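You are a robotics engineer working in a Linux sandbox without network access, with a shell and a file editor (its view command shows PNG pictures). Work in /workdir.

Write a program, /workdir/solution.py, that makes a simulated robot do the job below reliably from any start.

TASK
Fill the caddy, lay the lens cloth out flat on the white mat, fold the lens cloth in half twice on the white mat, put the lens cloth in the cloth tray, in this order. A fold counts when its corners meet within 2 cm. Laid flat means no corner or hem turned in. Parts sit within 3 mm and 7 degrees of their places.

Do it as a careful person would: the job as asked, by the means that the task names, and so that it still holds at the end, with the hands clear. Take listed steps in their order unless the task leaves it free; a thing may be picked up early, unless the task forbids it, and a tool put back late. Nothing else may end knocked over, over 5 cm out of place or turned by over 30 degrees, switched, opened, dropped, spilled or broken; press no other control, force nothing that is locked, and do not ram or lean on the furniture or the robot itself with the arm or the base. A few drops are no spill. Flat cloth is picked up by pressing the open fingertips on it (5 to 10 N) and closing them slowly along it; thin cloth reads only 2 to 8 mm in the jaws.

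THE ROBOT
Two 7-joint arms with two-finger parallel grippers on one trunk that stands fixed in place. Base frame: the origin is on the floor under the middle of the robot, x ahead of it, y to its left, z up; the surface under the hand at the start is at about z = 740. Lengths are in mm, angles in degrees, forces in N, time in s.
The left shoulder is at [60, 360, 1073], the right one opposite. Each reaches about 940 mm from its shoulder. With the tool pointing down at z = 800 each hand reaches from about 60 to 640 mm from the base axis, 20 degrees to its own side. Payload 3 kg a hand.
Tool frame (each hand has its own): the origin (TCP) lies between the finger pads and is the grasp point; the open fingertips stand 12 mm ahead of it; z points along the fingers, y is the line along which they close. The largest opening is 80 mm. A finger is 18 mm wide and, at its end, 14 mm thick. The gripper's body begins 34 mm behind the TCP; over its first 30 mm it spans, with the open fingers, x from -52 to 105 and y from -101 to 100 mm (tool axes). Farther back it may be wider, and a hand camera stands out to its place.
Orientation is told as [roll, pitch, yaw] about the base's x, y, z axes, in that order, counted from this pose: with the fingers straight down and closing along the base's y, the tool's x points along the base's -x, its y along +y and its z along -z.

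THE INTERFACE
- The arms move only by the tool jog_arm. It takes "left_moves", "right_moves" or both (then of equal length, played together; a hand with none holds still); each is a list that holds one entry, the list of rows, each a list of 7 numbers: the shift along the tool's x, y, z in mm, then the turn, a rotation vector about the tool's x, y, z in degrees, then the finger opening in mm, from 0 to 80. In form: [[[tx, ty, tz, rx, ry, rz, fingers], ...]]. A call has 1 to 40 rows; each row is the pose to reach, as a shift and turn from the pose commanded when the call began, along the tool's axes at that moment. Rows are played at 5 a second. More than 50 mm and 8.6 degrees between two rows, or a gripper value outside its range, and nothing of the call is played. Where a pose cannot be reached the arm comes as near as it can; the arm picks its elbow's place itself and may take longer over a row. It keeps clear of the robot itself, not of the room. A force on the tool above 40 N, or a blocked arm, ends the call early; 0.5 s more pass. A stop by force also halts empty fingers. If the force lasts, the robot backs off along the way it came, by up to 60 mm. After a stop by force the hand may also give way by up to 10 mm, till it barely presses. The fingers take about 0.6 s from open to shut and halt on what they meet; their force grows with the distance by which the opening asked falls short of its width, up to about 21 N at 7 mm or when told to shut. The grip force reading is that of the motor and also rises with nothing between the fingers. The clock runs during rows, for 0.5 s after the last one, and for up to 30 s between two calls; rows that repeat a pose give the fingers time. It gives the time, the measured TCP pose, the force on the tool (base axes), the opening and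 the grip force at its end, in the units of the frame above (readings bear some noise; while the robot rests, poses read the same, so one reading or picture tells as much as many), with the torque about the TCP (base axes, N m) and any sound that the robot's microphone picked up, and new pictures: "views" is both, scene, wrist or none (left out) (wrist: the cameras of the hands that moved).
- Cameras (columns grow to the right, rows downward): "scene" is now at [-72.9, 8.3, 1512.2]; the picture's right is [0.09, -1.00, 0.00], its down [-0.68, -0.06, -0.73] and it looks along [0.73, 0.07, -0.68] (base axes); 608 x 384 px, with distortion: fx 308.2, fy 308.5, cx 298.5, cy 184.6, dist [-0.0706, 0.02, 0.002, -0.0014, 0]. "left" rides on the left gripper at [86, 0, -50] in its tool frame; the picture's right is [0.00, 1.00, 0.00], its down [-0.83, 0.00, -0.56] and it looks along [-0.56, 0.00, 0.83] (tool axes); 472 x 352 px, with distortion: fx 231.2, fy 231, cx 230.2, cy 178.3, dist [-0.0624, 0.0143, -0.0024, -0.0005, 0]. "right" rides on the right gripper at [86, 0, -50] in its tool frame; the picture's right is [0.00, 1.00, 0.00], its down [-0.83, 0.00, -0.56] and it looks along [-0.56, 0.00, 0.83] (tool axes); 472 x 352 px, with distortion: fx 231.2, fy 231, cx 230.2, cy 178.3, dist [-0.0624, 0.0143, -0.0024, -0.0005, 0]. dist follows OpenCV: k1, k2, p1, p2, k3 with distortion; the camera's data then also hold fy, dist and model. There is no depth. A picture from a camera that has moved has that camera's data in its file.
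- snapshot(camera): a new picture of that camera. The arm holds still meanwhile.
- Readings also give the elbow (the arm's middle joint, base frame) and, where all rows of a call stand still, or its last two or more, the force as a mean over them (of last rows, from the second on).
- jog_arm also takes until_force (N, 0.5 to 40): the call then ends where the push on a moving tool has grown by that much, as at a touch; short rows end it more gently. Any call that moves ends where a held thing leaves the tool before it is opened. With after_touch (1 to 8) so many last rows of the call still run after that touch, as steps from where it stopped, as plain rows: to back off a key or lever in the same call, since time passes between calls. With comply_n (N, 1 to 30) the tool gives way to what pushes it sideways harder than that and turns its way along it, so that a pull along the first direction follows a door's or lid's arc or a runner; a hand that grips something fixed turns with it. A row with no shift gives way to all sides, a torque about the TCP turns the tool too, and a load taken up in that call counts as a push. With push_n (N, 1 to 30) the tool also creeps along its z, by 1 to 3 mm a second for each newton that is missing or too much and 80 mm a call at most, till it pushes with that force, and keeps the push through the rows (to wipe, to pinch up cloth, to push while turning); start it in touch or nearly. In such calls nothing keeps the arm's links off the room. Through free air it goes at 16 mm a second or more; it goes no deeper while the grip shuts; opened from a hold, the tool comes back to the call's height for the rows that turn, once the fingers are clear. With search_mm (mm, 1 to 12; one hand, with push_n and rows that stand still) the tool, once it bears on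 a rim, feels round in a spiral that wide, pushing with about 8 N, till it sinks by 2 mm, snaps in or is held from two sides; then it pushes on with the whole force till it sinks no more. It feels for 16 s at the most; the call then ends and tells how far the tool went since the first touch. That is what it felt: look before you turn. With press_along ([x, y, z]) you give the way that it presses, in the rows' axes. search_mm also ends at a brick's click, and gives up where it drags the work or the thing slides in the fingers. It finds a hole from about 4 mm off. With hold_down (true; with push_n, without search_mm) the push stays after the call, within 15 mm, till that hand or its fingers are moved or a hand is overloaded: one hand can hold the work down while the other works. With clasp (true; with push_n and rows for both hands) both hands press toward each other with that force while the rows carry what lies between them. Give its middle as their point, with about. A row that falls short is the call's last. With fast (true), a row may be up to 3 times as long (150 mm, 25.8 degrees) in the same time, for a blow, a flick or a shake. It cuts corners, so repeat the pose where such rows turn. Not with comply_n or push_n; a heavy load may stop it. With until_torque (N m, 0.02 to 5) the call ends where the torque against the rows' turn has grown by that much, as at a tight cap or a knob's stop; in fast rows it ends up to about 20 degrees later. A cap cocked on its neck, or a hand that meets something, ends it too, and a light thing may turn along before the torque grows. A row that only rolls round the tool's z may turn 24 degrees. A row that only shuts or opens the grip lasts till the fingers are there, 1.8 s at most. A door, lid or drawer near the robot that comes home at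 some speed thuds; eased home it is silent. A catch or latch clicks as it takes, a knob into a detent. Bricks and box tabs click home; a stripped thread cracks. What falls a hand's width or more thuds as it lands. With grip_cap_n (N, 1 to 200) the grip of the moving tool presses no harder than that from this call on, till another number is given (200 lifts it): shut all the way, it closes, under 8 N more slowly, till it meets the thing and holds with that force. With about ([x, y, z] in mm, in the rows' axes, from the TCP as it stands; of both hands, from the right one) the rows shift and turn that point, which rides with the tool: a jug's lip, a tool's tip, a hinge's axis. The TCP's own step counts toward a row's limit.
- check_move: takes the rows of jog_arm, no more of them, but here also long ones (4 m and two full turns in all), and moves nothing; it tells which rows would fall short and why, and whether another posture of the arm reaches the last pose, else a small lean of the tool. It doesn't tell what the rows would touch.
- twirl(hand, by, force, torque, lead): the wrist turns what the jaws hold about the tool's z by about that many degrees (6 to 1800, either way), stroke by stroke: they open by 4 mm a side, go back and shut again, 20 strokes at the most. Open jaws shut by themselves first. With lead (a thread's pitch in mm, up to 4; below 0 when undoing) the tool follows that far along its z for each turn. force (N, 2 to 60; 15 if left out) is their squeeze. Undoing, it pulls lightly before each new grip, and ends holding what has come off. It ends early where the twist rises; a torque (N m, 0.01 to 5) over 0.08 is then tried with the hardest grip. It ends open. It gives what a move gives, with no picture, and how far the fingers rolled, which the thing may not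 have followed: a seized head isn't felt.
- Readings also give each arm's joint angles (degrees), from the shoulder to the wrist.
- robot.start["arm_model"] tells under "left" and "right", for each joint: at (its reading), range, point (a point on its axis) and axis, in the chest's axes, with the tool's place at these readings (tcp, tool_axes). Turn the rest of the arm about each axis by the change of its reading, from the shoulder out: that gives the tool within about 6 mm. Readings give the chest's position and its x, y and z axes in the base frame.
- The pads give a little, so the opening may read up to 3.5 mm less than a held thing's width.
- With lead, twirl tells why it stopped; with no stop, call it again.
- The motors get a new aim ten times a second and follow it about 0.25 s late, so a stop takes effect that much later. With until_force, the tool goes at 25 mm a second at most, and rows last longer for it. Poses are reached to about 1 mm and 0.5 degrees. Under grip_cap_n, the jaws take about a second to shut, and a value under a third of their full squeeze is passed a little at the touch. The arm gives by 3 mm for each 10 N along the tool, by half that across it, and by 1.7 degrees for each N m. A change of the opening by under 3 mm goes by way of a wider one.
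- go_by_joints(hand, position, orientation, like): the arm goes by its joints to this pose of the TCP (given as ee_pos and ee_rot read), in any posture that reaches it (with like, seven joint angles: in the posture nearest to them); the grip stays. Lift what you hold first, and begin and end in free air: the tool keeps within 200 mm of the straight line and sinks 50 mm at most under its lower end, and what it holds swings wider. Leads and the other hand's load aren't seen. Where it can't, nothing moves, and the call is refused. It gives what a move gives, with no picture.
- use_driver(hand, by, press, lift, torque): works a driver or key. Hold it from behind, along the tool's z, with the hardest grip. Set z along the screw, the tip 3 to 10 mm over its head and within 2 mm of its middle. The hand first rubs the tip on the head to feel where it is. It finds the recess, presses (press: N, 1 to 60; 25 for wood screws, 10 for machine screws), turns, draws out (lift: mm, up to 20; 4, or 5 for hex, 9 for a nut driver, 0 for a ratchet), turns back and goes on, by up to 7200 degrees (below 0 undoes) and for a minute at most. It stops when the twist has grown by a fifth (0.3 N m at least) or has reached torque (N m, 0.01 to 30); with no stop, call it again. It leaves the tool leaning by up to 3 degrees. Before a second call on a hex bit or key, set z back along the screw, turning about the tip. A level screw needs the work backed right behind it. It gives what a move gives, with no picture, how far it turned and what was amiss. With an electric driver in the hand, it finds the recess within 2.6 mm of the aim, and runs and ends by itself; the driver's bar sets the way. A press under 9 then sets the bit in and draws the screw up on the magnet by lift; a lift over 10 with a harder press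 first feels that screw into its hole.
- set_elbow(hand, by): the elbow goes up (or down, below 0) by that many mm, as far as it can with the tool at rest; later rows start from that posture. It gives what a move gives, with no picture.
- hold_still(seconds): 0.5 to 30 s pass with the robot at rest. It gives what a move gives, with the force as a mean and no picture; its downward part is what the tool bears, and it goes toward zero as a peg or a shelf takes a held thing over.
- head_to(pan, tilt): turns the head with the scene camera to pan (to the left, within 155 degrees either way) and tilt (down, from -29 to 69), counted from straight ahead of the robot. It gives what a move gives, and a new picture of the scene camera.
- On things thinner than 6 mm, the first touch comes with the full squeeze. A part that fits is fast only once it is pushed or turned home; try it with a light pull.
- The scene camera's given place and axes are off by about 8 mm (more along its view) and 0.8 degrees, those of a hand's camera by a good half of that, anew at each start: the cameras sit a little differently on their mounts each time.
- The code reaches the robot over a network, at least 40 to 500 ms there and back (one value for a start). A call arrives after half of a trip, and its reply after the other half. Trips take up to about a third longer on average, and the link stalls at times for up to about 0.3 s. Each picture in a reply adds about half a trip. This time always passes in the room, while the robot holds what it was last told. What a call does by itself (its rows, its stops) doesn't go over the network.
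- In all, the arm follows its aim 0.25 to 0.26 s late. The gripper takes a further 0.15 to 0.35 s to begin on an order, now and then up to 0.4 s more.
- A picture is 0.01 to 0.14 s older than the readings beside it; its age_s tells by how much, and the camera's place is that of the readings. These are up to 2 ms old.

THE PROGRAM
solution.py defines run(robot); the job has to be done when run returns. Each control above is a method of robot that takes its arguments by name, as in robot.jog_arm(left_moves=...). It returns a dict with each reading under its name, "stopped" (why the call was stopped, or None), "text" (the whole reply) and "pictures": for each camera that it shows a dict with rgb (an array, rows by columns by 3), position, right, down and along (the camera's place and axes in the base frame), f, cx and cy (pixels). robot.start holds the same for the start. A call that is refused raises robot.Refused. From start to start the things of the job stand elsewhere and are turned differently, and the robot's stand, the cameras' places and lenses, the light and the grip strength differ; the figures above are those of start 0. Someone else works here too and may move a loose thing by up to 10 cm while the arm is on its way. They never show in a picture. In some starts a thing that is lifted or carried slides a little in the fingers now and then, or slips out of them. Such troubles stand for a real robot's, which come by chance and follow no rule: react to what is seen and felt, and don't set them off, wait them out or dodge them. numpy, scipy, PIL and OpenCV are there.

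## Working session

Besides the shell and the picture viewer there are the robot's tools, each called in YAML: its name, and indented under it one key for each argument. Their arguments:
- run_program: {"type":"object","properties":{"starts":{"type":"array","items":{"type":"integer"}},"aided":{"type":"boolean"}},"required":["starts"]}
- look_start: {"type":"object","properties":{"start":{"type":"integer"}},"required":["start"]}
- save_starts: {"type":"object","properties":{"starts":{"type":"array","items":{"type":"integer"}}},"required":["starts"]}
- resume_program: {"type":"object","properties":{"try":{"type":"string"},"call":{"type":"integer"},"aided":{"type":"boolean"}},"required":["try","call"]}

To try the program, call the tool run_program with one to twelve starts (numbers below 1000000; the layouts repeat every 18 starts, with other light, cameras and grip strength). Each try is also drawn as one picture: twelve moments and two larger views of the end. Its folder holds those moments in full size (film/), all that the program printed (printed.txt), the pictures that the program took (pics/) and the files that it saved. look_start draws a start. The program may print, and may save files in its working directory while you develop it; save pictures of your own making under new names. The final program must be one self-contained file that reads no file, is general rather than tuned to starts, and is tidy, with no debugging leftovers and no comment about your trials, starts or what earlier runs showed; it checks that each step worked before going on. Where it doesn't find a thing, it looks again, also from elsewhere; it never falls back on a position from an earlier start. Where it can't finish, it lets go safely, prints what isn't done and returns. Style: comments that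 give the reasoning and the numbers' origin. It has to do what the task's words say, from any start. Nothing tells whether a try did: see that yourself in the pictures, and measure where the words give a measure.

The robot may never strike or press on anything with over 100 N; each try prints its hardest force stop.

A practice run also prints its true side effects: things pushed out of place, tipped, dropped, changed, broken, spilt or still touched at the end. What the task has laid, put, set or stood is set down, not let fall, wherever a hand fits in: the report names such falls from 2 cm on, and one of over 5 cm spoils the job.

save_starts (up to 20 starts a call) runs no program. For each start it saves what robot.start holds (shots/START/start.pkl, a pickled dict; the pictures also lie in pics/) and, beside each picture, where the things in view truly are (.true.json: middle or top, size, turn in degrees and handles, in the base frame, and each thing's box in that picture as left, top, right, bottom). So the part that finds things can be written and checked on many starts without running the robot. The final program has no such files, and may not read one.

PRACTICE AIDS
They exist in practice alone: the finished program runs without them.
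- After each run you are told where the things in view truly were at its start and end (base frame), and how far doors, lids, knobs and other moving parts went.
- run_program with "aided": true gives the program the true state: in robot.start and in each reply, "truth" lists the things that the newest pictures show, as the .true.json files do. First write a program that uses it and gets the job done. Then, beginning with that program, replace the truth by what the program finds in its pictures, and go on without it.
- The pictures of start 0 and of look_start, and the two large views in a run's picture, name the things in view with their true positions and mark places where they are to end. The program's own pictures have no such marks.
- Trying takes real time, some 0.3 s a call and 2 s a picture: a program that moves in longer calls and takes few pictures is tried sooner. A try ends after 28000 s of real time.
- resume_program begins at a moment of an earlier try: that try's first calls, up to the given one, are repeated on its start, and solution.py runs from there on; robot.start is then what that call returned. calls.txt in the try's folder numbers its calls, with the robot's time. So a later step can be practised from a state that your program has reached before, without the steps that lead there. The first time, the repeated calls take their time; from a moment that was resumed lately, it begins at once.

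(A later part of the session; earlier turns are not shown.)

```bash
cd /workdir && cat src/80_cloth.py
```

```text
# --------------------------------------------------------------------------------- handling the cloth

class Mishap(Exception):
    """A try that has come to nothing. The cloth is put down and taken as it then lies."""


class Slip(Mishap):
    """A hand that should hold the cloth is empty."""


class Handling:
    """The moves that all work on the cloth is made of."""

    EMPTY = 1.15        # shut jaws read up to 1.0, with cloth between them 1.5 or more
    HOVER = 900.0       # at this height the hand passes over the filled caddy

    def __init__(self, bench):
        self.bench, self.arms, self.mat = bench, bench.arms, bench.mat
        self.holding = set()
        # The flat cloth's place: 15 inside the mat's near edge for the reach, and 12 inside the side that is away
        # from the caddy.
        room = (self.mat.side - CLOTH_SIDE) / 2
        caddy_side = np.sign(bench.obstacles[:, 1].mean() - self.mat.middle[1])
        self.place = self.mat.middle + [15 - room, caddy_side * (12 - room)]
        self.near_hand = "left" if self.mat.middle[1] > 0 else "right"      # the one on the mat's side

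    # ---- poses

    def fits(self, hand, p):
        """Whether the arm reaches the pose with room between the hand and the table, and the caddy."""
        return (spare_reach(hand, p) >= 6 and palm_height(p) >= MAT_TOP + 6 and yaw_room(hand, p) >= -10
                and all(hand_gap(p, 60, self.bench.obstacles, part) >= 8 for part in (BODY, BRACKET)))

    def touching(self, hand, xy, yaws, z=CLOTH_TOP):
        """The most upright pose with both fingertips on the cloth at xy; None if there is none. It leans only about
        the line along which the fingers close, so that they press alike."""
        for lean, yaw in itertools.product(range(0, 39, 2), yaws):
            p = on_edge(xy, z, yaw, lean * heading(yaw) * np.sign(heading(yaw) @ outward(hand, xy)))
            if self.fits(hand, p):
                return p
        return None

    def far_yaws(self, hand, xy):
        """Camera outside, for work near by; else with the camera turned up, which lets the hand lean farthest."""
        return [-90 * SIDE[hand]] + [azimuth(outward(hand, xy)) - a * SIDE[hand] for a in (180, 160, 195, 140)]

    def facing(self, middle, gap, z, tilt=0.0):
        """Poses gap apart across the table, with each camera on the outside, where there is room for it."""
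        return {h: within_reach(h, pose(middle + np.array([0, SIDE[h] * gap / 2]), z, -90 * SIDE[h],
                                        (0, -tilt * SIDE[h]))) for h in HANDS}

    def raised(self, hand, z=HOVER):
        return at_height(self.arms.aim[hand], max(self.arms.aim[hand][2], z))

    # ---- moves

    def carry(self, ways, **options):
        """Plays a move that has to run to its end, with the cloth still in the hands that hold it."""
        self.check(self.arms.move(ways, **options))
        goals = {h: way[-1][0] if isinstance(way[-1], tuple) else way[-1] for h, way in ways.items()}
        if any(dist(self.arms.aim[h][:3], goal[:3]) > 80 for h, goal in goals.items()):
            raise Mishap("an arm fell short")

    def together(self, *stations, **options):
        self.carry({h: [s[h] for s in stations] for h in stations[0]}, **options)

    def check(self, done=True):
        empty = {h for h in self.holding if self.arms.width(h) < self.EMPTY}
        self.holding -= empty
        if empty:
            raise Slip("the cloth is not in the fingers")
        if not done:
            raise Mishap(self.arms.reply["stopped"])

    def make_way(self, hand, xy):
        """Where the other hand waits while this one works at xy; nothing if it holds the cloth."""
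        other = OTHER[hand]
        if other in self.holding:
            return {}
        return {other: pose((460, np.clip(xy[1] * SIDE[other] + 400, 150, 800) * SIDE[other]), 1030, -20 * SIDE[other])}

    def travel(self, goals, openings, slack=45.0):
        """Takes the hands up and over to these poses. Hands that have worked side by side part before they turn."""
        apart = 110 * (dist(*(self.arms.aim[h][:3] for h in HANDS)) < 300)
        self.together({h: self.raised(h) for h in goals}, {h: shifted(self.raised(h), y=apart * SIDE[h]) for h in goals},
                      {h: (p, openings.get(h, 80)) for h, p in goals.items()}, rest=2)
        for hand in goals:
            self.arms.set_posture(hand, slack if hand in openings else 50)

    def come_down(self, poses, opening, short=7.0):
        """Brings the hands to just above these poses. Two hands take up their stance apart and then close in."""
        if any(p is None for p in poses.values()):
            raise Mishap("the cloth is out of reach")
        apart = 110 * (len(poses) - 1)
        stance = {h: shifted(at_height(p, self.HOVER + 30), y=apart * SIDE[h]) for h, p in poses.items()}
        self.travel({**self.make_way(*next(iter(poses.items()))), **stance}, dict.fromkeys(poses, opening),
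                    15 if apart else 45)
        self.together({h: at_height(p, self.HOVER) for h, p in poses.items()},
                      {h: shifted(p, z=short + 33) for h, p in poses.items()}, rest=1)
        # What earlier pushes have left between aim and readings is taken out before the last stretch.
        self.arms.sync(poses)
        self.together({h: shifted(p, z=short) for h, p in poses.items()}, step=20, rest=1)
        self.arms.sync(poses)
        if any(dist(self.arms.aim[h][:3], p[:3] + [0, 0, short]) > 8 for h, p in poses.items()):
            raise Mishap("the hands did not get to their places")

    def lift(self, hands, height, way=(0.0, 0.0), step=20.0):
        self.together({h: within_reach(h, shifted(self.arms.aim[h], *way, height), 0) for h in hands},
                      step=step, rest=1)
        self.arms.sync(hands)

    def push(self, hand, way, force):
        """Plays these poses while the hand presses straight down."""
        self.check(self.arms.play({hand: [(p, self.arms.opening[hand]) for p in way]}, push_n=force,
                                  press_along=(-axes(way[0])[2]).tolist()))

    def press(self, hand, p, force):
        """From close above, presses the fingertips on the cloth at this pose."""
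        arms = self.arms
        arms.go(hand, at_height(p, max(arms.aim[hand][2], p[2] + 5)), shifted(p, z=5), step=10, turn=5, rest=1)
        self.push(hand, [arms.aim[hand]] * 6, force)

    def press_evenly(self, hand, p, force):
        """Presses, and rolls the hand till both fingertips bear alike. Under a degree of tilt takes all the load
        off one of them (0.3 N m a degree). That one slips, and the pinch comes off its line."""
        self.press(hand, p, force)
        for _ in range(6):
            p = self.arms.aim[hand]
            tip, across = TIP * axes(p)[:, 2], unit(axes(p)[:2, 1])
            uneven = (np.cross(tip, self.arms.force(hand)) / 1000 - self.arms.torque(hand))[:2] @ left_of(across)
            if abs(uneven) < 0.06:
                break
            self.push(hand, [tipped(p, p[:3] + tip, -across, np.clip(2.5 * uneven, -0.6, 0.6))] * 3, force)

    def stroke(self, hand, by, force):
        """Slides a pressing hand along the table."""
        self.push(hand, [shifted(self.arms.aim[hand], *(min(step / 6, 1) * by)) for step in range(1, 8)], force)

    def ease(self, hand, force):
        """Raises a pressing hand till it presses with about this force; each mm takes 2.2 N off."""
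        for _ in range(3):
            if (excess := self.arms.force(hand)[2] - force) > 0.3:
                self.arms.go(hand, shifted(self.arms.aim[hand], z=excess / 2.2), rest=3)

    def pinch(self, takes, opening=60.0, force=7.5):
        """Presses the open fingertips on the cloth and closes them slowly along it; with an opening under 44 it
        would not rise between them."""
        self.come_down(takes, opening)
        self.close_slowly(takes, [opening] * 6 + [*np.arange(opening - 4, 0, -4), 0, 0, 0], push_n=force)

    def close_slowly(self, hands, openings, **options):
        arms = self.arms
        # Thin cloth gliding into the jaws can read as a thing that has left them, which ends the call.
        for _ in range(12):
            done = arms.play({h: [(arms.aim[h], w) for w in openings] for h in hands}, **options)
            if done or "left the tool" not in arms.reply["stopped"]:
                break
            openings = [w for w in openings if w <= max(max(arms.width(h) for h in hands), 0) + 2]
        self.holding |= set(hands)
        self.check(done)

    def release(self, hands):
        self.holding -= set(hands)
        self.arms.grip({h: 48 for h in hands}, rows=2)
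        self.lift(hands, 110, step=30)

    def put_down(self):
        """After a mishap: lays what a hand still holds on the mat, and raises the open hands."""
        arms = self.arms
        holders = [h for h in HANDS if arms.width(h) >= self.EMPTY and h in self.holding]
        holder = holders[0] if holders and max(arms.aim[h][2] for h in holders) > MAT_TOP + 60 else None
        self.holding = set()
        free = [h for h in HANDS if h != holder]
        arms.grip({h: max(arms.opening[h], 48) for h in free}, rows=2)
        arms.move({h: [self.raised(h), shifted(self.raised(h), y=120 * SIDE[h])] for h in free}, step=30, rest=1)
        arms.sync(HANDS)
        for hand in HANDS:
            arms.set_posture(hand, 70)
        if holder:
            self.bench.park(*free)
            way = [within_reach(holder, pose(self.place + [x, 0], z, -90 * SIDE[holder]))
                   for x, z in ((20, max(arms.aim[holder][2], 1000)), (20, 900), (-50, MAT_TOP + 45))]
            arms.go(holder, *way, step=30)
            arms.grip({holder: 70}, rows=2)
            arms.go(holder, self.raised(holder), step=30)

    # ---- looking

    def view_from_above(self, hand, xy, yaw=0.0):
        """The camera stands 340 over the table, and the whole flat cloth shows clear of the fingers."""
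        over = within_reach(hand, pose(xy - 90 * heading(yaw), 1030, yaw))
        self.travel({**self.make_way(hand, xy), hand: over}, {hand: 80})
        return self.bench.look(hand)

    def find(self, near):
        """The cloth's outline from straight above. If it is not near that place, the head and the hands look round."""
        def places():
            yield near
            self.bench.park(*HANDS)
            from_head = Shape(self.bench.look("scene"))
            if from_head.found:
                yield from_head.middle
            yield from (self.mat.middle + [-60, aside] for aside in (0, -300, 300, -550))

        for xy in places():
            for _ in range(3):
                shape = Shape(self.view_from_above("right" if xy[1] < 0 else "left", xy))
                if not shape.found or shape.whole and dist(shape.middle, xy) < 90:
                    break
                xy = shape.middle - [25 * (not shape.whole), 0]
            if shape.found:
                return shape
        raise Trouble("the lens cloth was not found")


class Spreading(Handling):
    """Lays the cloth out flat.

    The lowest point of a hanging cloth is a corner, and the lowest point under that one is the opposite corner. Held
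    by both, the cloth is laid down as a triangle, whose tip is a neighbour of either. Hung from two neighbours it
    opens out.

    When it is laid down, the hem that trails comes to lie flat and the one that is held does not. So it is laid
    toward the robot, taken neatly by the far hem, laid away, and taken neatly by the near hem. Laid toward the robot
    once more, that hem is tucked under, and it rolls out when the cloth is drawn away along the mat.
    """

    FAR, NEAR = 1, -1
    FLAP = 56.0                         # a hem is pinched this far in, so that 26 of it hang below the fingertips
    DROP = CLOTH_SIDE - FLAP - 18       # and the rest of the cloth this far below the TCP

    def __init__(self, bench):
        super().__init__(bench)
        self.trailed = None     # the hem that has just been laid flat
        self.layings = 0        # since the cloth was last taken up as a heap

    def spread(self, shape):
        """One step toward a flat cloth, chosen by how it lies. Gives where it lies then."""
        trailed, self.trailed = self.trailed, None
        self.layings += 1
        if self.layings <= 5:
            if trailed == self.FAR and (takes := self.hem_grips(shape, self.FAR)):
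                return self.lay_away(self.take_hem(takes, self.FAR))
            # Where much of the cloth is hidden, what looks like a hem may be a fold.
            if shape.share > (0.55 if trailed == self.NEAR else 0.8) and (takes := self.hem_grips(shape, self.NEAR)):
                near = self.lay_toward(self.take_hem(takes, self.NEAR), self.DROP)
                return self.draw_out(near) if trailed == self.NEAR or shape.blunt() < 22 else near
        self.layings = 0
        return self.lay_toward(self.hold_neighbours(self.hold_diagonal(self.gather(shape))) - 4, CLOTH_SIDE - 25)

    def gather(self, shape):
        """Takes hold of the cloth where it is broad, away from the table's edge and from the tray's wall, which
        the fingers would take along. Gives the hand."""
        scores = (np.minimum(shape.depth[shape.mask], 30) + np.minimum(shape.points[:, 0], 700) / 50
                  + np.minimum(abs(self.bench.tray.beyond(shape.points)), 60))
        for xy in shape.points[np.argsort(-scores)[::25][:60]]:
            hand = "right" if xy[1] < 60 else "left"
            take = self.touching(hand, xy, self.far_yaws(hand, xy), CLOTH_TOP + 4)
            if take is not None:
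                self.pinch({hand: take}, opening=64, force=5)
                self.lift([hand], 80, step=15)
                return hand
        raise Trouble("the lens cloth is out of reach")

    def take_lowest(self, holder):
        """The other hand takes the lowest point from the side; both end level with each other."""
        arms, hand = self.arms, OTHER[holder]
        # Between the shoulders, but over the mat, should the cloth slip.
        spot = np.array([self.mat.middle[0] - 90, np.clip(0, self.mat.middle[1] - 120, self.mat.middle[1] + 20)])
        top = self.facing(spot, 0, 1230, 15)[holder]

        def aside(point, back):
            # With the fingers nearly level, the palm stays clear of the cloth above the tip.
            return pose(point[:2] + [0, back * SIDE[hand]], point[2], -90 * SIDE[hand], (0, -80 * SIDE[hand]))

        def find_tip(*views):
            found = hanging_tip([*views, self.bench.look("scene")], top)
            if found is None or not self.fits(hand, aside(found[1], 60)):
                raise Mishap("the hanging cloth's tip was not seen")
            return found[1]

        arms.set_posture(hand, 35)
        self.carry({holder: [within_reach(holder, at_height(arms.aim[holder], 1170)), top],
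                    hand: [(self.raised(hand, 1030), 80), aside(lifted(spot, 1010), 210)]}, rest=4)
        for h in HANDS:
            arms.set_posture(h, 70)
        # The head sees how far the tip is from the hand, the hand's camera the rest: from afar, then close up.
        afar = self.bench.look(hand)
        grip = find_tip(afar)
        # Outlines tell least about how far away the tip is, so a hand that misses it tries deeper and shallower.
        for deeper in (4, 22, -12, 40):
            self.carry({hand: [(aside(grip + [0, 0, 10], 110), 80)]}, step=30, rest=3)
            grip = find_tip(afar, self.bench.look(hand))
            self.carry({hand: [aside(grip, 60), aside(grip, -deeper)]}, step=25, rest=1)
            arms.grip({hand: 0}, rows=2)
            if arms.width(hand) >= self.EMPTY:
                break
        self.holding.add(hand)
        self.check()
        # On an arc, so that the hands keep their distance.
        gap = np.clip(dist(top[:3], grip) - 25, 170, 320)
        ends = self.facing(spot, gap, 1120, 20)
        vias = {h: (arms.aim[h] + ends[h]) / 2 for h in HANDS}
        between = vias[hand][:3] - vias[holder][:3]
        wider = unit(between) * (gap - np.linalg.norm(between)) / 2
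        self.together({hand: shifted(vias[hand], *wider), holder: shifted(vias[holder], *-wider)}, ends, step=35)

    def drop_end(self, hand):
        self.holding.discard(hand)
        self.arms.grip({hand: 80}, rows=2)
        self.carry({hand: [shifted(self.arms.aim[hand], y=110 * SIDE[hand], z=20)]})

    def stretch(self, most):
        """Draws the hands apart till the cloth between them is taut, and gives their distance then."""
        left, right = (self.arms.aim[h] for h in HANDS)
        step = unit(left[:3] - right[:3]) * (most - dist(left[:3], right[:3])) / 2
        taut = not self.arms.move({"left": [shifted(left, *step)], "right": [shifted(right, *-step)]},
                                  step=2.5, until_force=2.5)
        self.check()
        return dist(*(self.arms.aim[h][:3] for h in HANDS)) if taut else np.inf

    def hold_diagonal(self, holder):
        """Gives the distance between the grips: near opposite corners they are 355 to 380 apart, else under 325."""
        at_corner = False
        for _ in range(5):
            try:
                self.take_lowest(holder)
                if at_corner and 335 < (gap := self.stretch(410)) < np.inf:
                    return gap
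                holder, at_corner = OTHER[holder], True
            except Slip:
                # As long as one hand has the cloth, the other can try again.
                if not self.holding:
                    raise
                at_corner |= holder not in self.holding
                holder, = self.holding
            self.drop_end(OTHER[holder])
        raise Mishap("no two opposite corners were found")

    def hold_neighbours(self, gap):
        """From the diagonal hold: lays the triangle, and one hand changes over to the upper layer's tip."""
        hand, holder = self.near_hand, OTHER[self.near_hand]
        middle = np.array([self.mat.middle[0] - 140, np.clip(0, self.place[1] - 80, self.place[1] + 80)])
        self.lay(gap - 6, 208, middle, 8)
        self.release([hand])
        shape = Shape(self.view_from_above(hand, middle + [90, 20 * SIDE[hand]], -80 * SIDE[hand]))
        if shape.share < 0.3:
            raise Mishap("the cloth does not lie as a triangle")
        tip = shape.rim[shape.rim[:, 0] > shape.rim[:, 0].max() - 5].mean(0)
        to_free, to_held = (unit(middle + [0, SIDE[h] * gap / 2] - tip) for h in (hand, holder))
        take = self.touching(hand, tip + 52 * to_free + 30 * to_held, [azimuth(to_held)])
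        self.pinch({hand: take})
        self.lift([hand], 30, 20 * to_held)
        self.together(self.facing(middle + [60, 40 * SIDE[holder]], 200, 900, 15),
                      self.facing(middle + [40, 0], 200, 1090, 15), step=30, rest=1)
        self.arms.sync(HANDS)
        gap = self.stretch(300)
        if gap == np.inf:
            raise Mishap("the hands do not hold one hem")
        return gap

    def hem_grips(self, shape, which):
        """Pinches along the far or the near hem, 18 from the sides, where both fingertips are wholly on the cloth.
        None if that hem is not seen to lie across the table at its full length, or is out of reach."""
        hem = shape.hem(which)
        if hem is None:
            return None
        left, right, out = hem
        across = unit(left - right)
        spots = {h: corner - self.FLAP * out - 18 * SIDE[h] * across for h, corner in zip(HANDS, (left, right))}
        # A side that runs inward from its corner is followed by up to 20.
        for h, spot in spots.items():
            tips = [spot + step * out for step in (-36, 36)]
            inset = next((d for d in range(0, 21, 4) if all(shape.margin(tip - d * SIDE[h] * across) >= 11 for tip in tips)), None)
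            if inset is None:
                return None
            spots[h] = spot - inset * SIDE[h] * across
        takes = {h: self.touching(h, spot, [azimuth(across) - 90 - 90 * SIDE[h]]) for h, spot in spots.items()}
        return takes if all(p is not None for p in takes.values()) else None

    def take_hem(self, takes, which):
        """Lifts the cloth by a hem and draws that taut. Gives the distance between the grips."""
        self.pinch(takes)
        gap = dist(*(p[:2] + TIP * axes(p)[:2, 2] for p in takes.values()))
        self.lift(HANDS, 80, (-40 * which, 0))
        self.together(self.facing(self.place - [60, 0], gap - 6, 1020), step=35, rest=1)
        return min(self.stretch(gap + 30) - 4, gap + 30)

    def lay(self, gap, depth, end, tilt=0.0):
        """Lays the cloth, which hangs depth low, while drawing it toward the robot till the hands are at end. Its
        lower edge has to meet the mat at a flat angle and trail a good way, or it would be turned under."""
        stations = ((depth + 45, depth + 40), (depth + 45, depth + 8), (depth - 15, depth - 25), (25, 50), (0, 24))
        self.together(*[self.facing(end + [x, 0], gap, MAT_TOP + z, tilt) for x, z in stations], step=30, rest=1)

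    def lay_toward(self, gap, depth):
        """The hands end 20 short of the mat, which leaves the edge of a tucked hem on it, where it can't snag."""
        end = np.array([self.mat.middle[0] - self.mat.side / 2 - 20, self.place[1]])
        self.lay(gap, depth, end)
        self.release(HANDS)
        self.trailed = self.FAR
        return end + [100, 0]

    def lay_away(self, gap):
        """The near hem touches down just on the mat; the hands go on as far as they can."""
        start = np.array([self.mat.middle[0] - self.mat.side / 2 + 5, self.place[1]])

        def station(x, z):
            return self.facing(start + [x, 0], gap, MAT_TOP + z)

        end = next((x for x in range(220, 150, -5) if all(self.fits(*pair) for pair in station(x, 45).items())), 150)
        self.together(station(0, self.DROP + 45), rest=3)
        self.together(station(0, self.DROP + 8), station(50, self.DROP - 22), station(end - 10, 105), station(end, 45),
                      step=30, rest=1)
        self.release(HANDS)
        self.trailed = self.NEAR
        return start + [110, 0]

    def draw_out(self, near):
        """Draws the cloth as far away as the hand reaches, by the middle of its far hem."""
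        shape, hand = self.find(near), self.near_hand
        if (hem := shape.hem(self.FAR)) is None:
            return shape.middle
        left, right, out = hem
        aside = ((left + right) / 2 - shape.middle) @ left_of(out)
        start = shape.middle + aside * left_of(out) + (shape.span(out, aside)[1] - 22) * out
        for farther in range(60, -1, -5):
            end = self.place + [CLOTH_SIDE / 2 - 16 + farther, 0]
            if (last := self.touching(hand, end, [self.mat.turn, self.mat.turn - 180 * SIDE[hand]])) is not None:
                self.slide({hand: (spun(shifted(last, *(start - end)), start, azimuth(out) - self.mat.turn), last)}, 78)
                self.trailed = self.NEAR
                return self.draw_home(self.place + [farther, 0])
        raise Mishap("the cloth's place is out of reach")

    def draw_home(self, near):
        """Draws the cloth back to its place by both near corners, which also smooths it."""
        shape = self.find(near)
        if (hem := shape.hem(self.NEAR)) is None or shape.share < 0.8:
            return shape.middle
        left, right, out = hem
        ways = {}
        for hand, corner in zip(HANDS, (left, right)):
            # Both fingertips of a hand lie just inside the corner.
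            inside = np.array([28, -14 * SIDE[hand]])
            places = (corner + turned(inside, azimuth(-out)),
                      self.place + turned(inside + CLOTH_SIDE / 2 * np.array([-1, SIDE[hand]]), self.mat.turn))
            ways[hand] = [on_edge(xy, CLOTH_TOP, turn - 90 * SIDE[hand], (0, 0))
                          for xy, turn in zip(places, (azimuth(-out), self.mat.turn))]
        if all(self.fits(hand, way[0]) for hand, way in ways.items()):
            self.slide(ways, 16)
        return self.place

    def slide(self, ways, opening):
        """Presses the fingertips on the cloth at each hand's first pose, and draws it along to the last."""
        self.come_down({h: first for h, (first, _) in ways.items()}, opening, short=5)
        first, last = next(iter(ways.values()))
        shares = [0] * 5 + list(np.linspace(0, 1, int(dist(first[:2], last[:2]) / 9) + 3)[1:]) + [1]
        self.check(self.arms.play({h: [(self.arms.aim[h] + share * (b - a), opening) for share in shares]
                                   for h, (a, b) in ways.items()}, push_n=6, press_along=(-axes(first)[2]).tolist()))
        self.lift(ways, 60, step=25)
```

```bash
cd /workdir && cat src/00_head.py src/10_arms.py src/50_bench.py
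```

```text
"""Fill the lens-cleaning caddy, lay the lens cloth flat on the mat, fold it twice and put it in its tray.

Lengths are in mm, angles in degrees, forces in N, places in the base frame.
"""
import contextlib
import itertools

import cv2
import numpy as np
from scipy import ndimage
from scipy.optimize import least_squares
from scipy.spatial.distance import cdist
from scipy.spatial.transform import Rotation


class Trouble(Exception):
    """A step that cannot be finished."""


def unit(v):
    v = np.asarray(v, float)
    return v / max(np.linalg.norm(v), 1e-9)


def heading(degrees):
    return np.array([np.cos(np.radians(degrees)), np.sin(np.radians(degrees))])


def azimuth(v):
    return float(np.degrees(np.arctan2(v[1], v[0])))


def wrap(degrees, period=360.0):
    return (degrees + period / 2) % period - period / 2


def left_of(v):
    return np.array([-v[1], v[0]])


def dist(a, b):
    return float(np.linalg.norm(np.asarray(a, float) - np.asarray(b, float)))


# ---------------------------------------------------------------------------------------------- arms
#
# A pose is [x, y, z, yaw, lean_x, lean_y]: the tool points down, is turned by yaw about the vertical, and its
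# fingers then swing toward the lean vector by that vector's length. The hand camera looks toward the azimuth
# "yaw" and the fingers close across it. Yaw is never wrapped, so straight lines between poses wind the wrist
# in a known way.

HANDS = ("left", "right")
SIDE = {"left": 1.0, "right": -1.0}
OTHER = {"left": "right", "right": "left"}
SHOULDER = {h: np.array([60.0, 360.0 * SIDE[h], 1073.0]) for h in HANDS}
DOWN = np.diag([-1.0, 1.0, -1.0])
TIP = 12.0              # the fingertips stand this far ahead of the TCP
# Sections of a finger from its tip back: tool z, half its width, and how far its inner and outer faces lie outside
# the pad's plane. The tip's figures are the task's, the flare behind the pad was read from the hand cameras.
FINGER = ((12.0, 9.0, 0.0, 14.0), (-9.0, 9.0, 0.0, 16.0), (-34.0, 11.0, 6.0, 30.0))
PALM = ((-52.0, 105.0), (-101.0, 101.0), (-200.0, -34.0))      # the task's figures, taken on up to the wrist
# Within that box the hand is a flat body and, as the pictures show, a narrow bracket with the camera.
BODY, BRACKET = ((-52.0, 52.0), *PALM[1:]), (PALM[0], (-28.0, 28.0), PALM[2])
# From the arm model: shoulder to wrist centre at full stretch, and the wrist centre's offsets from the TCP.
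STRETCH, WRIST_BACK, WRIST_ASIDE = 719.0, 207.0, 88.0
# The last joint turns from -209 to 119, so yaw may differ this much from the arm's own azimuth (left arm;
# the right one is its mirror image). 20 degrees are kept in hand, since the elbow's place shifts the limit.
YAW_RANGE = (-189.0, 99.0)


def pose(xy, z, yaw=0.0, lean=(0.0, 0.0)):
    return np.array([xy[0], xy[1], z, yaw, lean[0], lean[1]], float)


def shifted(p, x=0.0, y=0.0, z=0.0):
    return p + [x, y, z, 0, 0, 0]


def at_height(p, z):
    return shifted(p, z=z - p[2])


def swing(lean):
    return Rotation.from_rotvec([lean[1], -lean[0], 0.0], degrees=True).as_matrix()


def axes(p):
    """The tool's x, y and z as columns."""
    c, s = heading(p[3])
    return swing(p[4:]) @ np.array([[c, -s, 0], [s, c, 0], [0, 0, 1]]) @ DOWN


def pose_of(position, rotation, near_yaw):
    z = rotation[:, 2]
    lean = unit(z[:2]) * np.degrees(np.arccos(np.clip(-z[2], -1, 1)))
    yaw = azimuth((swing(lean).T @ rotation @ DOWN)[:, 0])
    return np.array([*position, near_yaw + wrap(yaw - near_yaw), *lean])


def tipped(p, pivot, toward, degrees):
    """The pose turned about a pivot, so that what stood upright leans that way."""
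    turn = swing(-degrees * np.asarray(toward))
    return pose_of(pivot + turn @ (p[:3] - pivot), turn @ axes(p), p[3])


def spun(p, pivot, degrees):
    """The pose turned about the vertical through a pivot."""
    return pose(pivot + turned(p[:2] - pivot, degrees), p[2], p[3] + degrees, turned(p[4:], degrees))


def on_edge(xy, z, yaw, lean):
    """The pose that has the fingertips' low edge at this point, or their middle if they are level."""
    p = pose(xy, z, yaw, lean)
    tool = axes(p)
    return shifted(p, *-(tool @ [-FINGER[0][1] * np.sign(round(tool[2, 0], 2)), 0, TIP]))


def outward(hand, xy):
    return unit(np.asarray(xy[:2]) - SHOULDER[hand][:2])


def spare_reach(hand, p):
    """How much farther the arm could stretch at this pose; below 0 it falls short."""
    z = axes(p)[:, 2]
    to_shoulder = SHOULDER[hand] - (p[:3] - WRIST_BACK * z)
    along = to_shoulder @ z
    return STRETCH - np.hypot(along, np.linalg.norm(to_shoulder - along * z) - WRIST_ASIDE)


def yaw_room(hand, p):
    """Degrees left before the wrist's stop."""
    turn = SIDE[hand] * (p[3] - azimuth(outward(hand, p)))
    return min(turn - YAW_RANGE[0], YAW_RANGE[1] - turn)


def within_reach(hand, p, spare=15.0, most=70.0):
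    """The pose, leaned outward just as far as the reach needs."""
    q = p.copy()
    while spare_reach(hand, q) < spare and np.linalg.norm(q[4:]) < most:
        q[4:] += outward(hand, q)
    return q


def hand_gap(p, opening, points, palm=PALM):
    """The least room between the hand and these points; below 0 they would touch."""
    q = (points - p[:3]) @ axes(p)
    heights, half, inner, outer = np.array(FINGER[::-1]).T
    x, y, z = abs(q[:, 0]), abs(q[:, 1]) - opening / 2, q[:, 2]
    fingers = [x - np.interp(z, heights, half), np.interp(z, heights, inner) - y, y - np.interp(z, heights, outer),
               z - TIP]
    low, high = np.array(palm).T
    return float(min(np.max(fingers, 0).min(), np.maximum(low - q, q - high).max(1).min()))


def palm_corners(p):
    return p[:3] + np.array(list(itertools.product(*PALM))) @ axes(p).T


def palm_height(p):
    return palm_corners(p)[:, 2].min()


class Arms:
    """Moves the hands through poses and keeps the newest readings."""

    def __init__(self, robot):
        self.robot = robot
        self.reply = robot.start
        self.aim = {h: np.zeros(6) for h in HANDS}
        self.opening = {h: float(np.clip(robot.start[h + "_gripper_width"], 0, 80)) for h in HANDS}
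        self.sync(HANDS)

    def measured(self, hand):
        rotation = Rotation.from_euler("xyz", self.reply[hand + "_ee_rot"], degrees=True).as_matrix() @ DOWN
        return pose_of(self.reply[hand + "_ee_pos"], rotation, self.aim[hand][3])

    def width(self, hand):
        return self.reply[hand + "_gripper_width"]

    def force(self, hand):
        return np.array(self.reply[hand + "_force"], float)

    def torque(self, hand):
        return np.array(self.reply[hand + "_torque"], float)

    def move(self, ways, step=45.0, turn=8.0, rest=0, **options):
        """ways: for each hand a list of poses, or of (pose, opening); both lists are played in step.

        step and turn are the most that a row may shift and turn, rest the number of rows that stand still at
        the end. Tells whether the way was played to its end.
        """
        rows = {h: [(self.aim[h], self.opening[h])] for h in ways}
        for leg in zip(*ways.values()):
            goals = {h: w if isinstance(w, tuple) else (w, rows[h][-1][1]) for h, w in zip(ways, leg)}
            gaps = {h: goals[h][0] - rows[h][-1][0] for h in ways}
            count = max(max(np.linalg.norm(d[:3]) / step, (abs(d[3]) + np.linalg.norm(d[4:])) / turn, 1)
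                        for d in gaps.values())
            count = int(np.ceil(count - 1e-6))
            for h in ways:
                start = rows[h][-1][0]
                rows[h] += [(start + gaps[h] * (i + 1) / count, goals[h][1]) for i in range(count)]
        return self.play({h: r[1:] + r[-1:] * rest for h, r in rows.items()}, **options)

    def play(self, rows, **options):
        """Plays (pose, opening) rows, in as many calls as it takes."""
        while any(rows.values()):
            moves = {h: self._relative(h, r[:40]) for h, r in rows.items()}
            count = min(len(m) for m in moves.values())
            self.reply = self.robot.jog_arm(**{h + "_moves": [m[:count]] for h, m in moves.items()}, **options)
            for h in rows:
                goal, self.opening[h] = rows[h][count - 1]
                self.aim[h] = goal.copy()
                # After a stop, a push or a pose out of reach the robot aims at where the tool has got to.
                astray = dist(self.measured(h)[:3], goal[:3]) > 12
                if self.reply["stopped"] or "push_n" in options or astray:
                    self.aim[h] = self.measured(h)
            if self.reply["stopped"]:
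                return False
            rows = {h: r[count:] for h, r in rows.items()}
        return True

    def _relative(self, hand, rows):
        """Rows in the tool's axes, as far as a rotation vector tells them without doubt (under a half turn)."""
        start, base, out = self.aim[hand], axes(self.aim[hand]), []
        for p, opening in rows:
            turn = Rotation.from_matrix(base.T @ axes(p)).as_rotvec(degrees=True)
            if np.linalg.norm(turn) > 165:
                break
            out.append([float(v) for v in (*(base.T @ (p[:3] - start[:3])), *turn, np.clip(opening, 0, 80))])
        return out

    def go(self, hand, *way, **options):
        return self.move({hand: list(way)}, **options)

    def trim(self, hand, goal):
        """Takes out what is left between the resting tool and the goal."""
        for _ in range(2):
            now = self.measured(hand)
            if dist(now[:3], goal[:3]) < 0.4 and dist(now[3:], goal[3:]) < 0.4:
                break
            self.aim[hand] = now
            self.go(hand, goal, rest=2)
        self.aim[hand] = goal.copy()

    def sync(self, hands):
        """Takes the aim from the readings. After a push they agree only once the tool is in free air again."""
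        for hand in hands:
            self.aim[hand] = self.measured(hand)

    def grip(self, openings, rows=3, **options):
        """Sets the fingers of one hand or of both, with the tool standing still."""
        return self.play({h: [(self.aim[h], w)] * rows for h, w in openings.items()}, **options)

    def set_posture(self, hand, slack):
        """Swings the elbow to 20 degrees outside its top place, if it has wandered off by more than slack.

        Left to itself it drifts with each turn of the hand, till a joint is at its stop or, with the hands side by
        side, the forearms touch. Both arms read alike when they stand as mirror images. An arm that has been
        stretched straight does not bend again by itself, so that one is drawn in as well.
        """
        angles, position = self.reply[hand + "_joint angles"], np.array(self.reply[hand + "_ee_pos"], float)
        straight = angles[3] < 20
        position[:2] -= 100 * straight * outward(hand, position)
        bearing = -SIDE[hand] * azimuth(outward(hand, self.aim[hand]))
        like = [bearing - 20, 35.0, 22.0, 100.0, -20.0, 50.0, bearing + 20 + SIDE[hand] * self.aim[hand][3]]
        if straight or np.abs(np.subtract(angles, like))[[0, 2]].max() > slack:
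            with contextlib.suppress(self.robot.Refused):
                self.reply = self.robot.go_by_joints(hand=hand, position=position.tolist(),
                                                     orientation=list(self.reply[hand + "_ee_rot"]),
                                                     like=[float(a) for a in like])
                self.sync([hand])

    def wait(self, seconds):
        self.reply = self.robot.hold_still(seconds=seconds)


# ------------------------------------------------------------------------------------------ the bench

class Bench:
    """What all steps share: the arms, the cameras, the mat and the tray."""

    def __init__(self, robot):
        self.robot, self.arms = robot, Arms(robot)
        self.mounts = {name: np.zeros(6) for name in (*HANDS, "scene")}
        self.whites = {name: np.full(3, 200.0) for name in self.mounts}
        self.mat, self.tray, self.first_views = None, None, []
        self.obstacles = np.zeros((0, 3))       # points on the filled caddy

    def look(self, name):
        picture = self.robot.snapshot(camera=name)["pictures"][name]
        hand = (self.arms.measured(name), self.arms.width(name)) if name in HANDS else ()
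        return View(name, picture, self.mounts, self.whites, *hand)

    def rest_pose(self, hand):
        """Beside the table's front corner, where the arm hides nothing from the head."""
        return pose((400, 650 * SIDE[hand]), 1050)

    def park(self, *hands):
        self.arms.move({h: [at_height(self.arms.aim[h], max(self.arms.aim[h][2], 950)), self.rest_pose(h)]
                        for h in hands})

    def ground(self, xy):
        return MAT_TOP if self.mat.beyond(xy) < 0 else TABLE

    def survey(self):
        """Finds the mat, and learns from it where the cameras truly sit and how they show white."""
        self.arms.move({h: [(self.rest_pose(h), 80)] for h in HANDS})
        for head in (None, (0, 43), (30, 43), (-30, 43)):
            if head:
                self.robot.head_to(pan=head[0], tilt=head[1])
            scene = self.look("scene")
            from_head = find_mat([scene])
            if from_head is None:
                continue
            views = [scene] + self.mat_views(from_head)
            from_hands = find_mat(views[1:])
            if from_hands is not None:
                for name in self.whites:
                    self.whites[name] = mat_white([v for v in views if v.name == name], from_hands)
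                self.mat = calibrate(views, {"scene": from_head, "left": from_hands, "right": from_hands})
                self.tray = find_tray(views)
                if self.mat is not None and self.tray is not None:
                    self.first_views = views
                    return
            self.park(*HANDS)
        raise Trouble("the white mat and the tray were not found")

    def mat_views(self, mat):
        """Each hand looks at the mat from its side and from the front; the left, which needs the finest aim for
        the caddy, looks across it the other way too."""
        def over(hand, ahead, aside, z, yaw):
            return within_reach(hand, pose(mat.middle + [ahead, aside * SIDE[hand]], z, yaw * SIDE[hand]))

        views = []
        for place in ((-80, 190, 970, -90), (-140, 220, 1000, 0)):
            self.arms.move({h: [over(h, *place)] for h in HANDS}, rest=4)
            views += [self.look(h) for h in HANDS]
        across = over("left", -50, 40, 960, 75 + azimuth(outward("left", mat.middle)))
        self.arms.move({"left": [across], "right": [self.rest_pose("right")]}, rest=4)
        return views + [self.look("left")]
```

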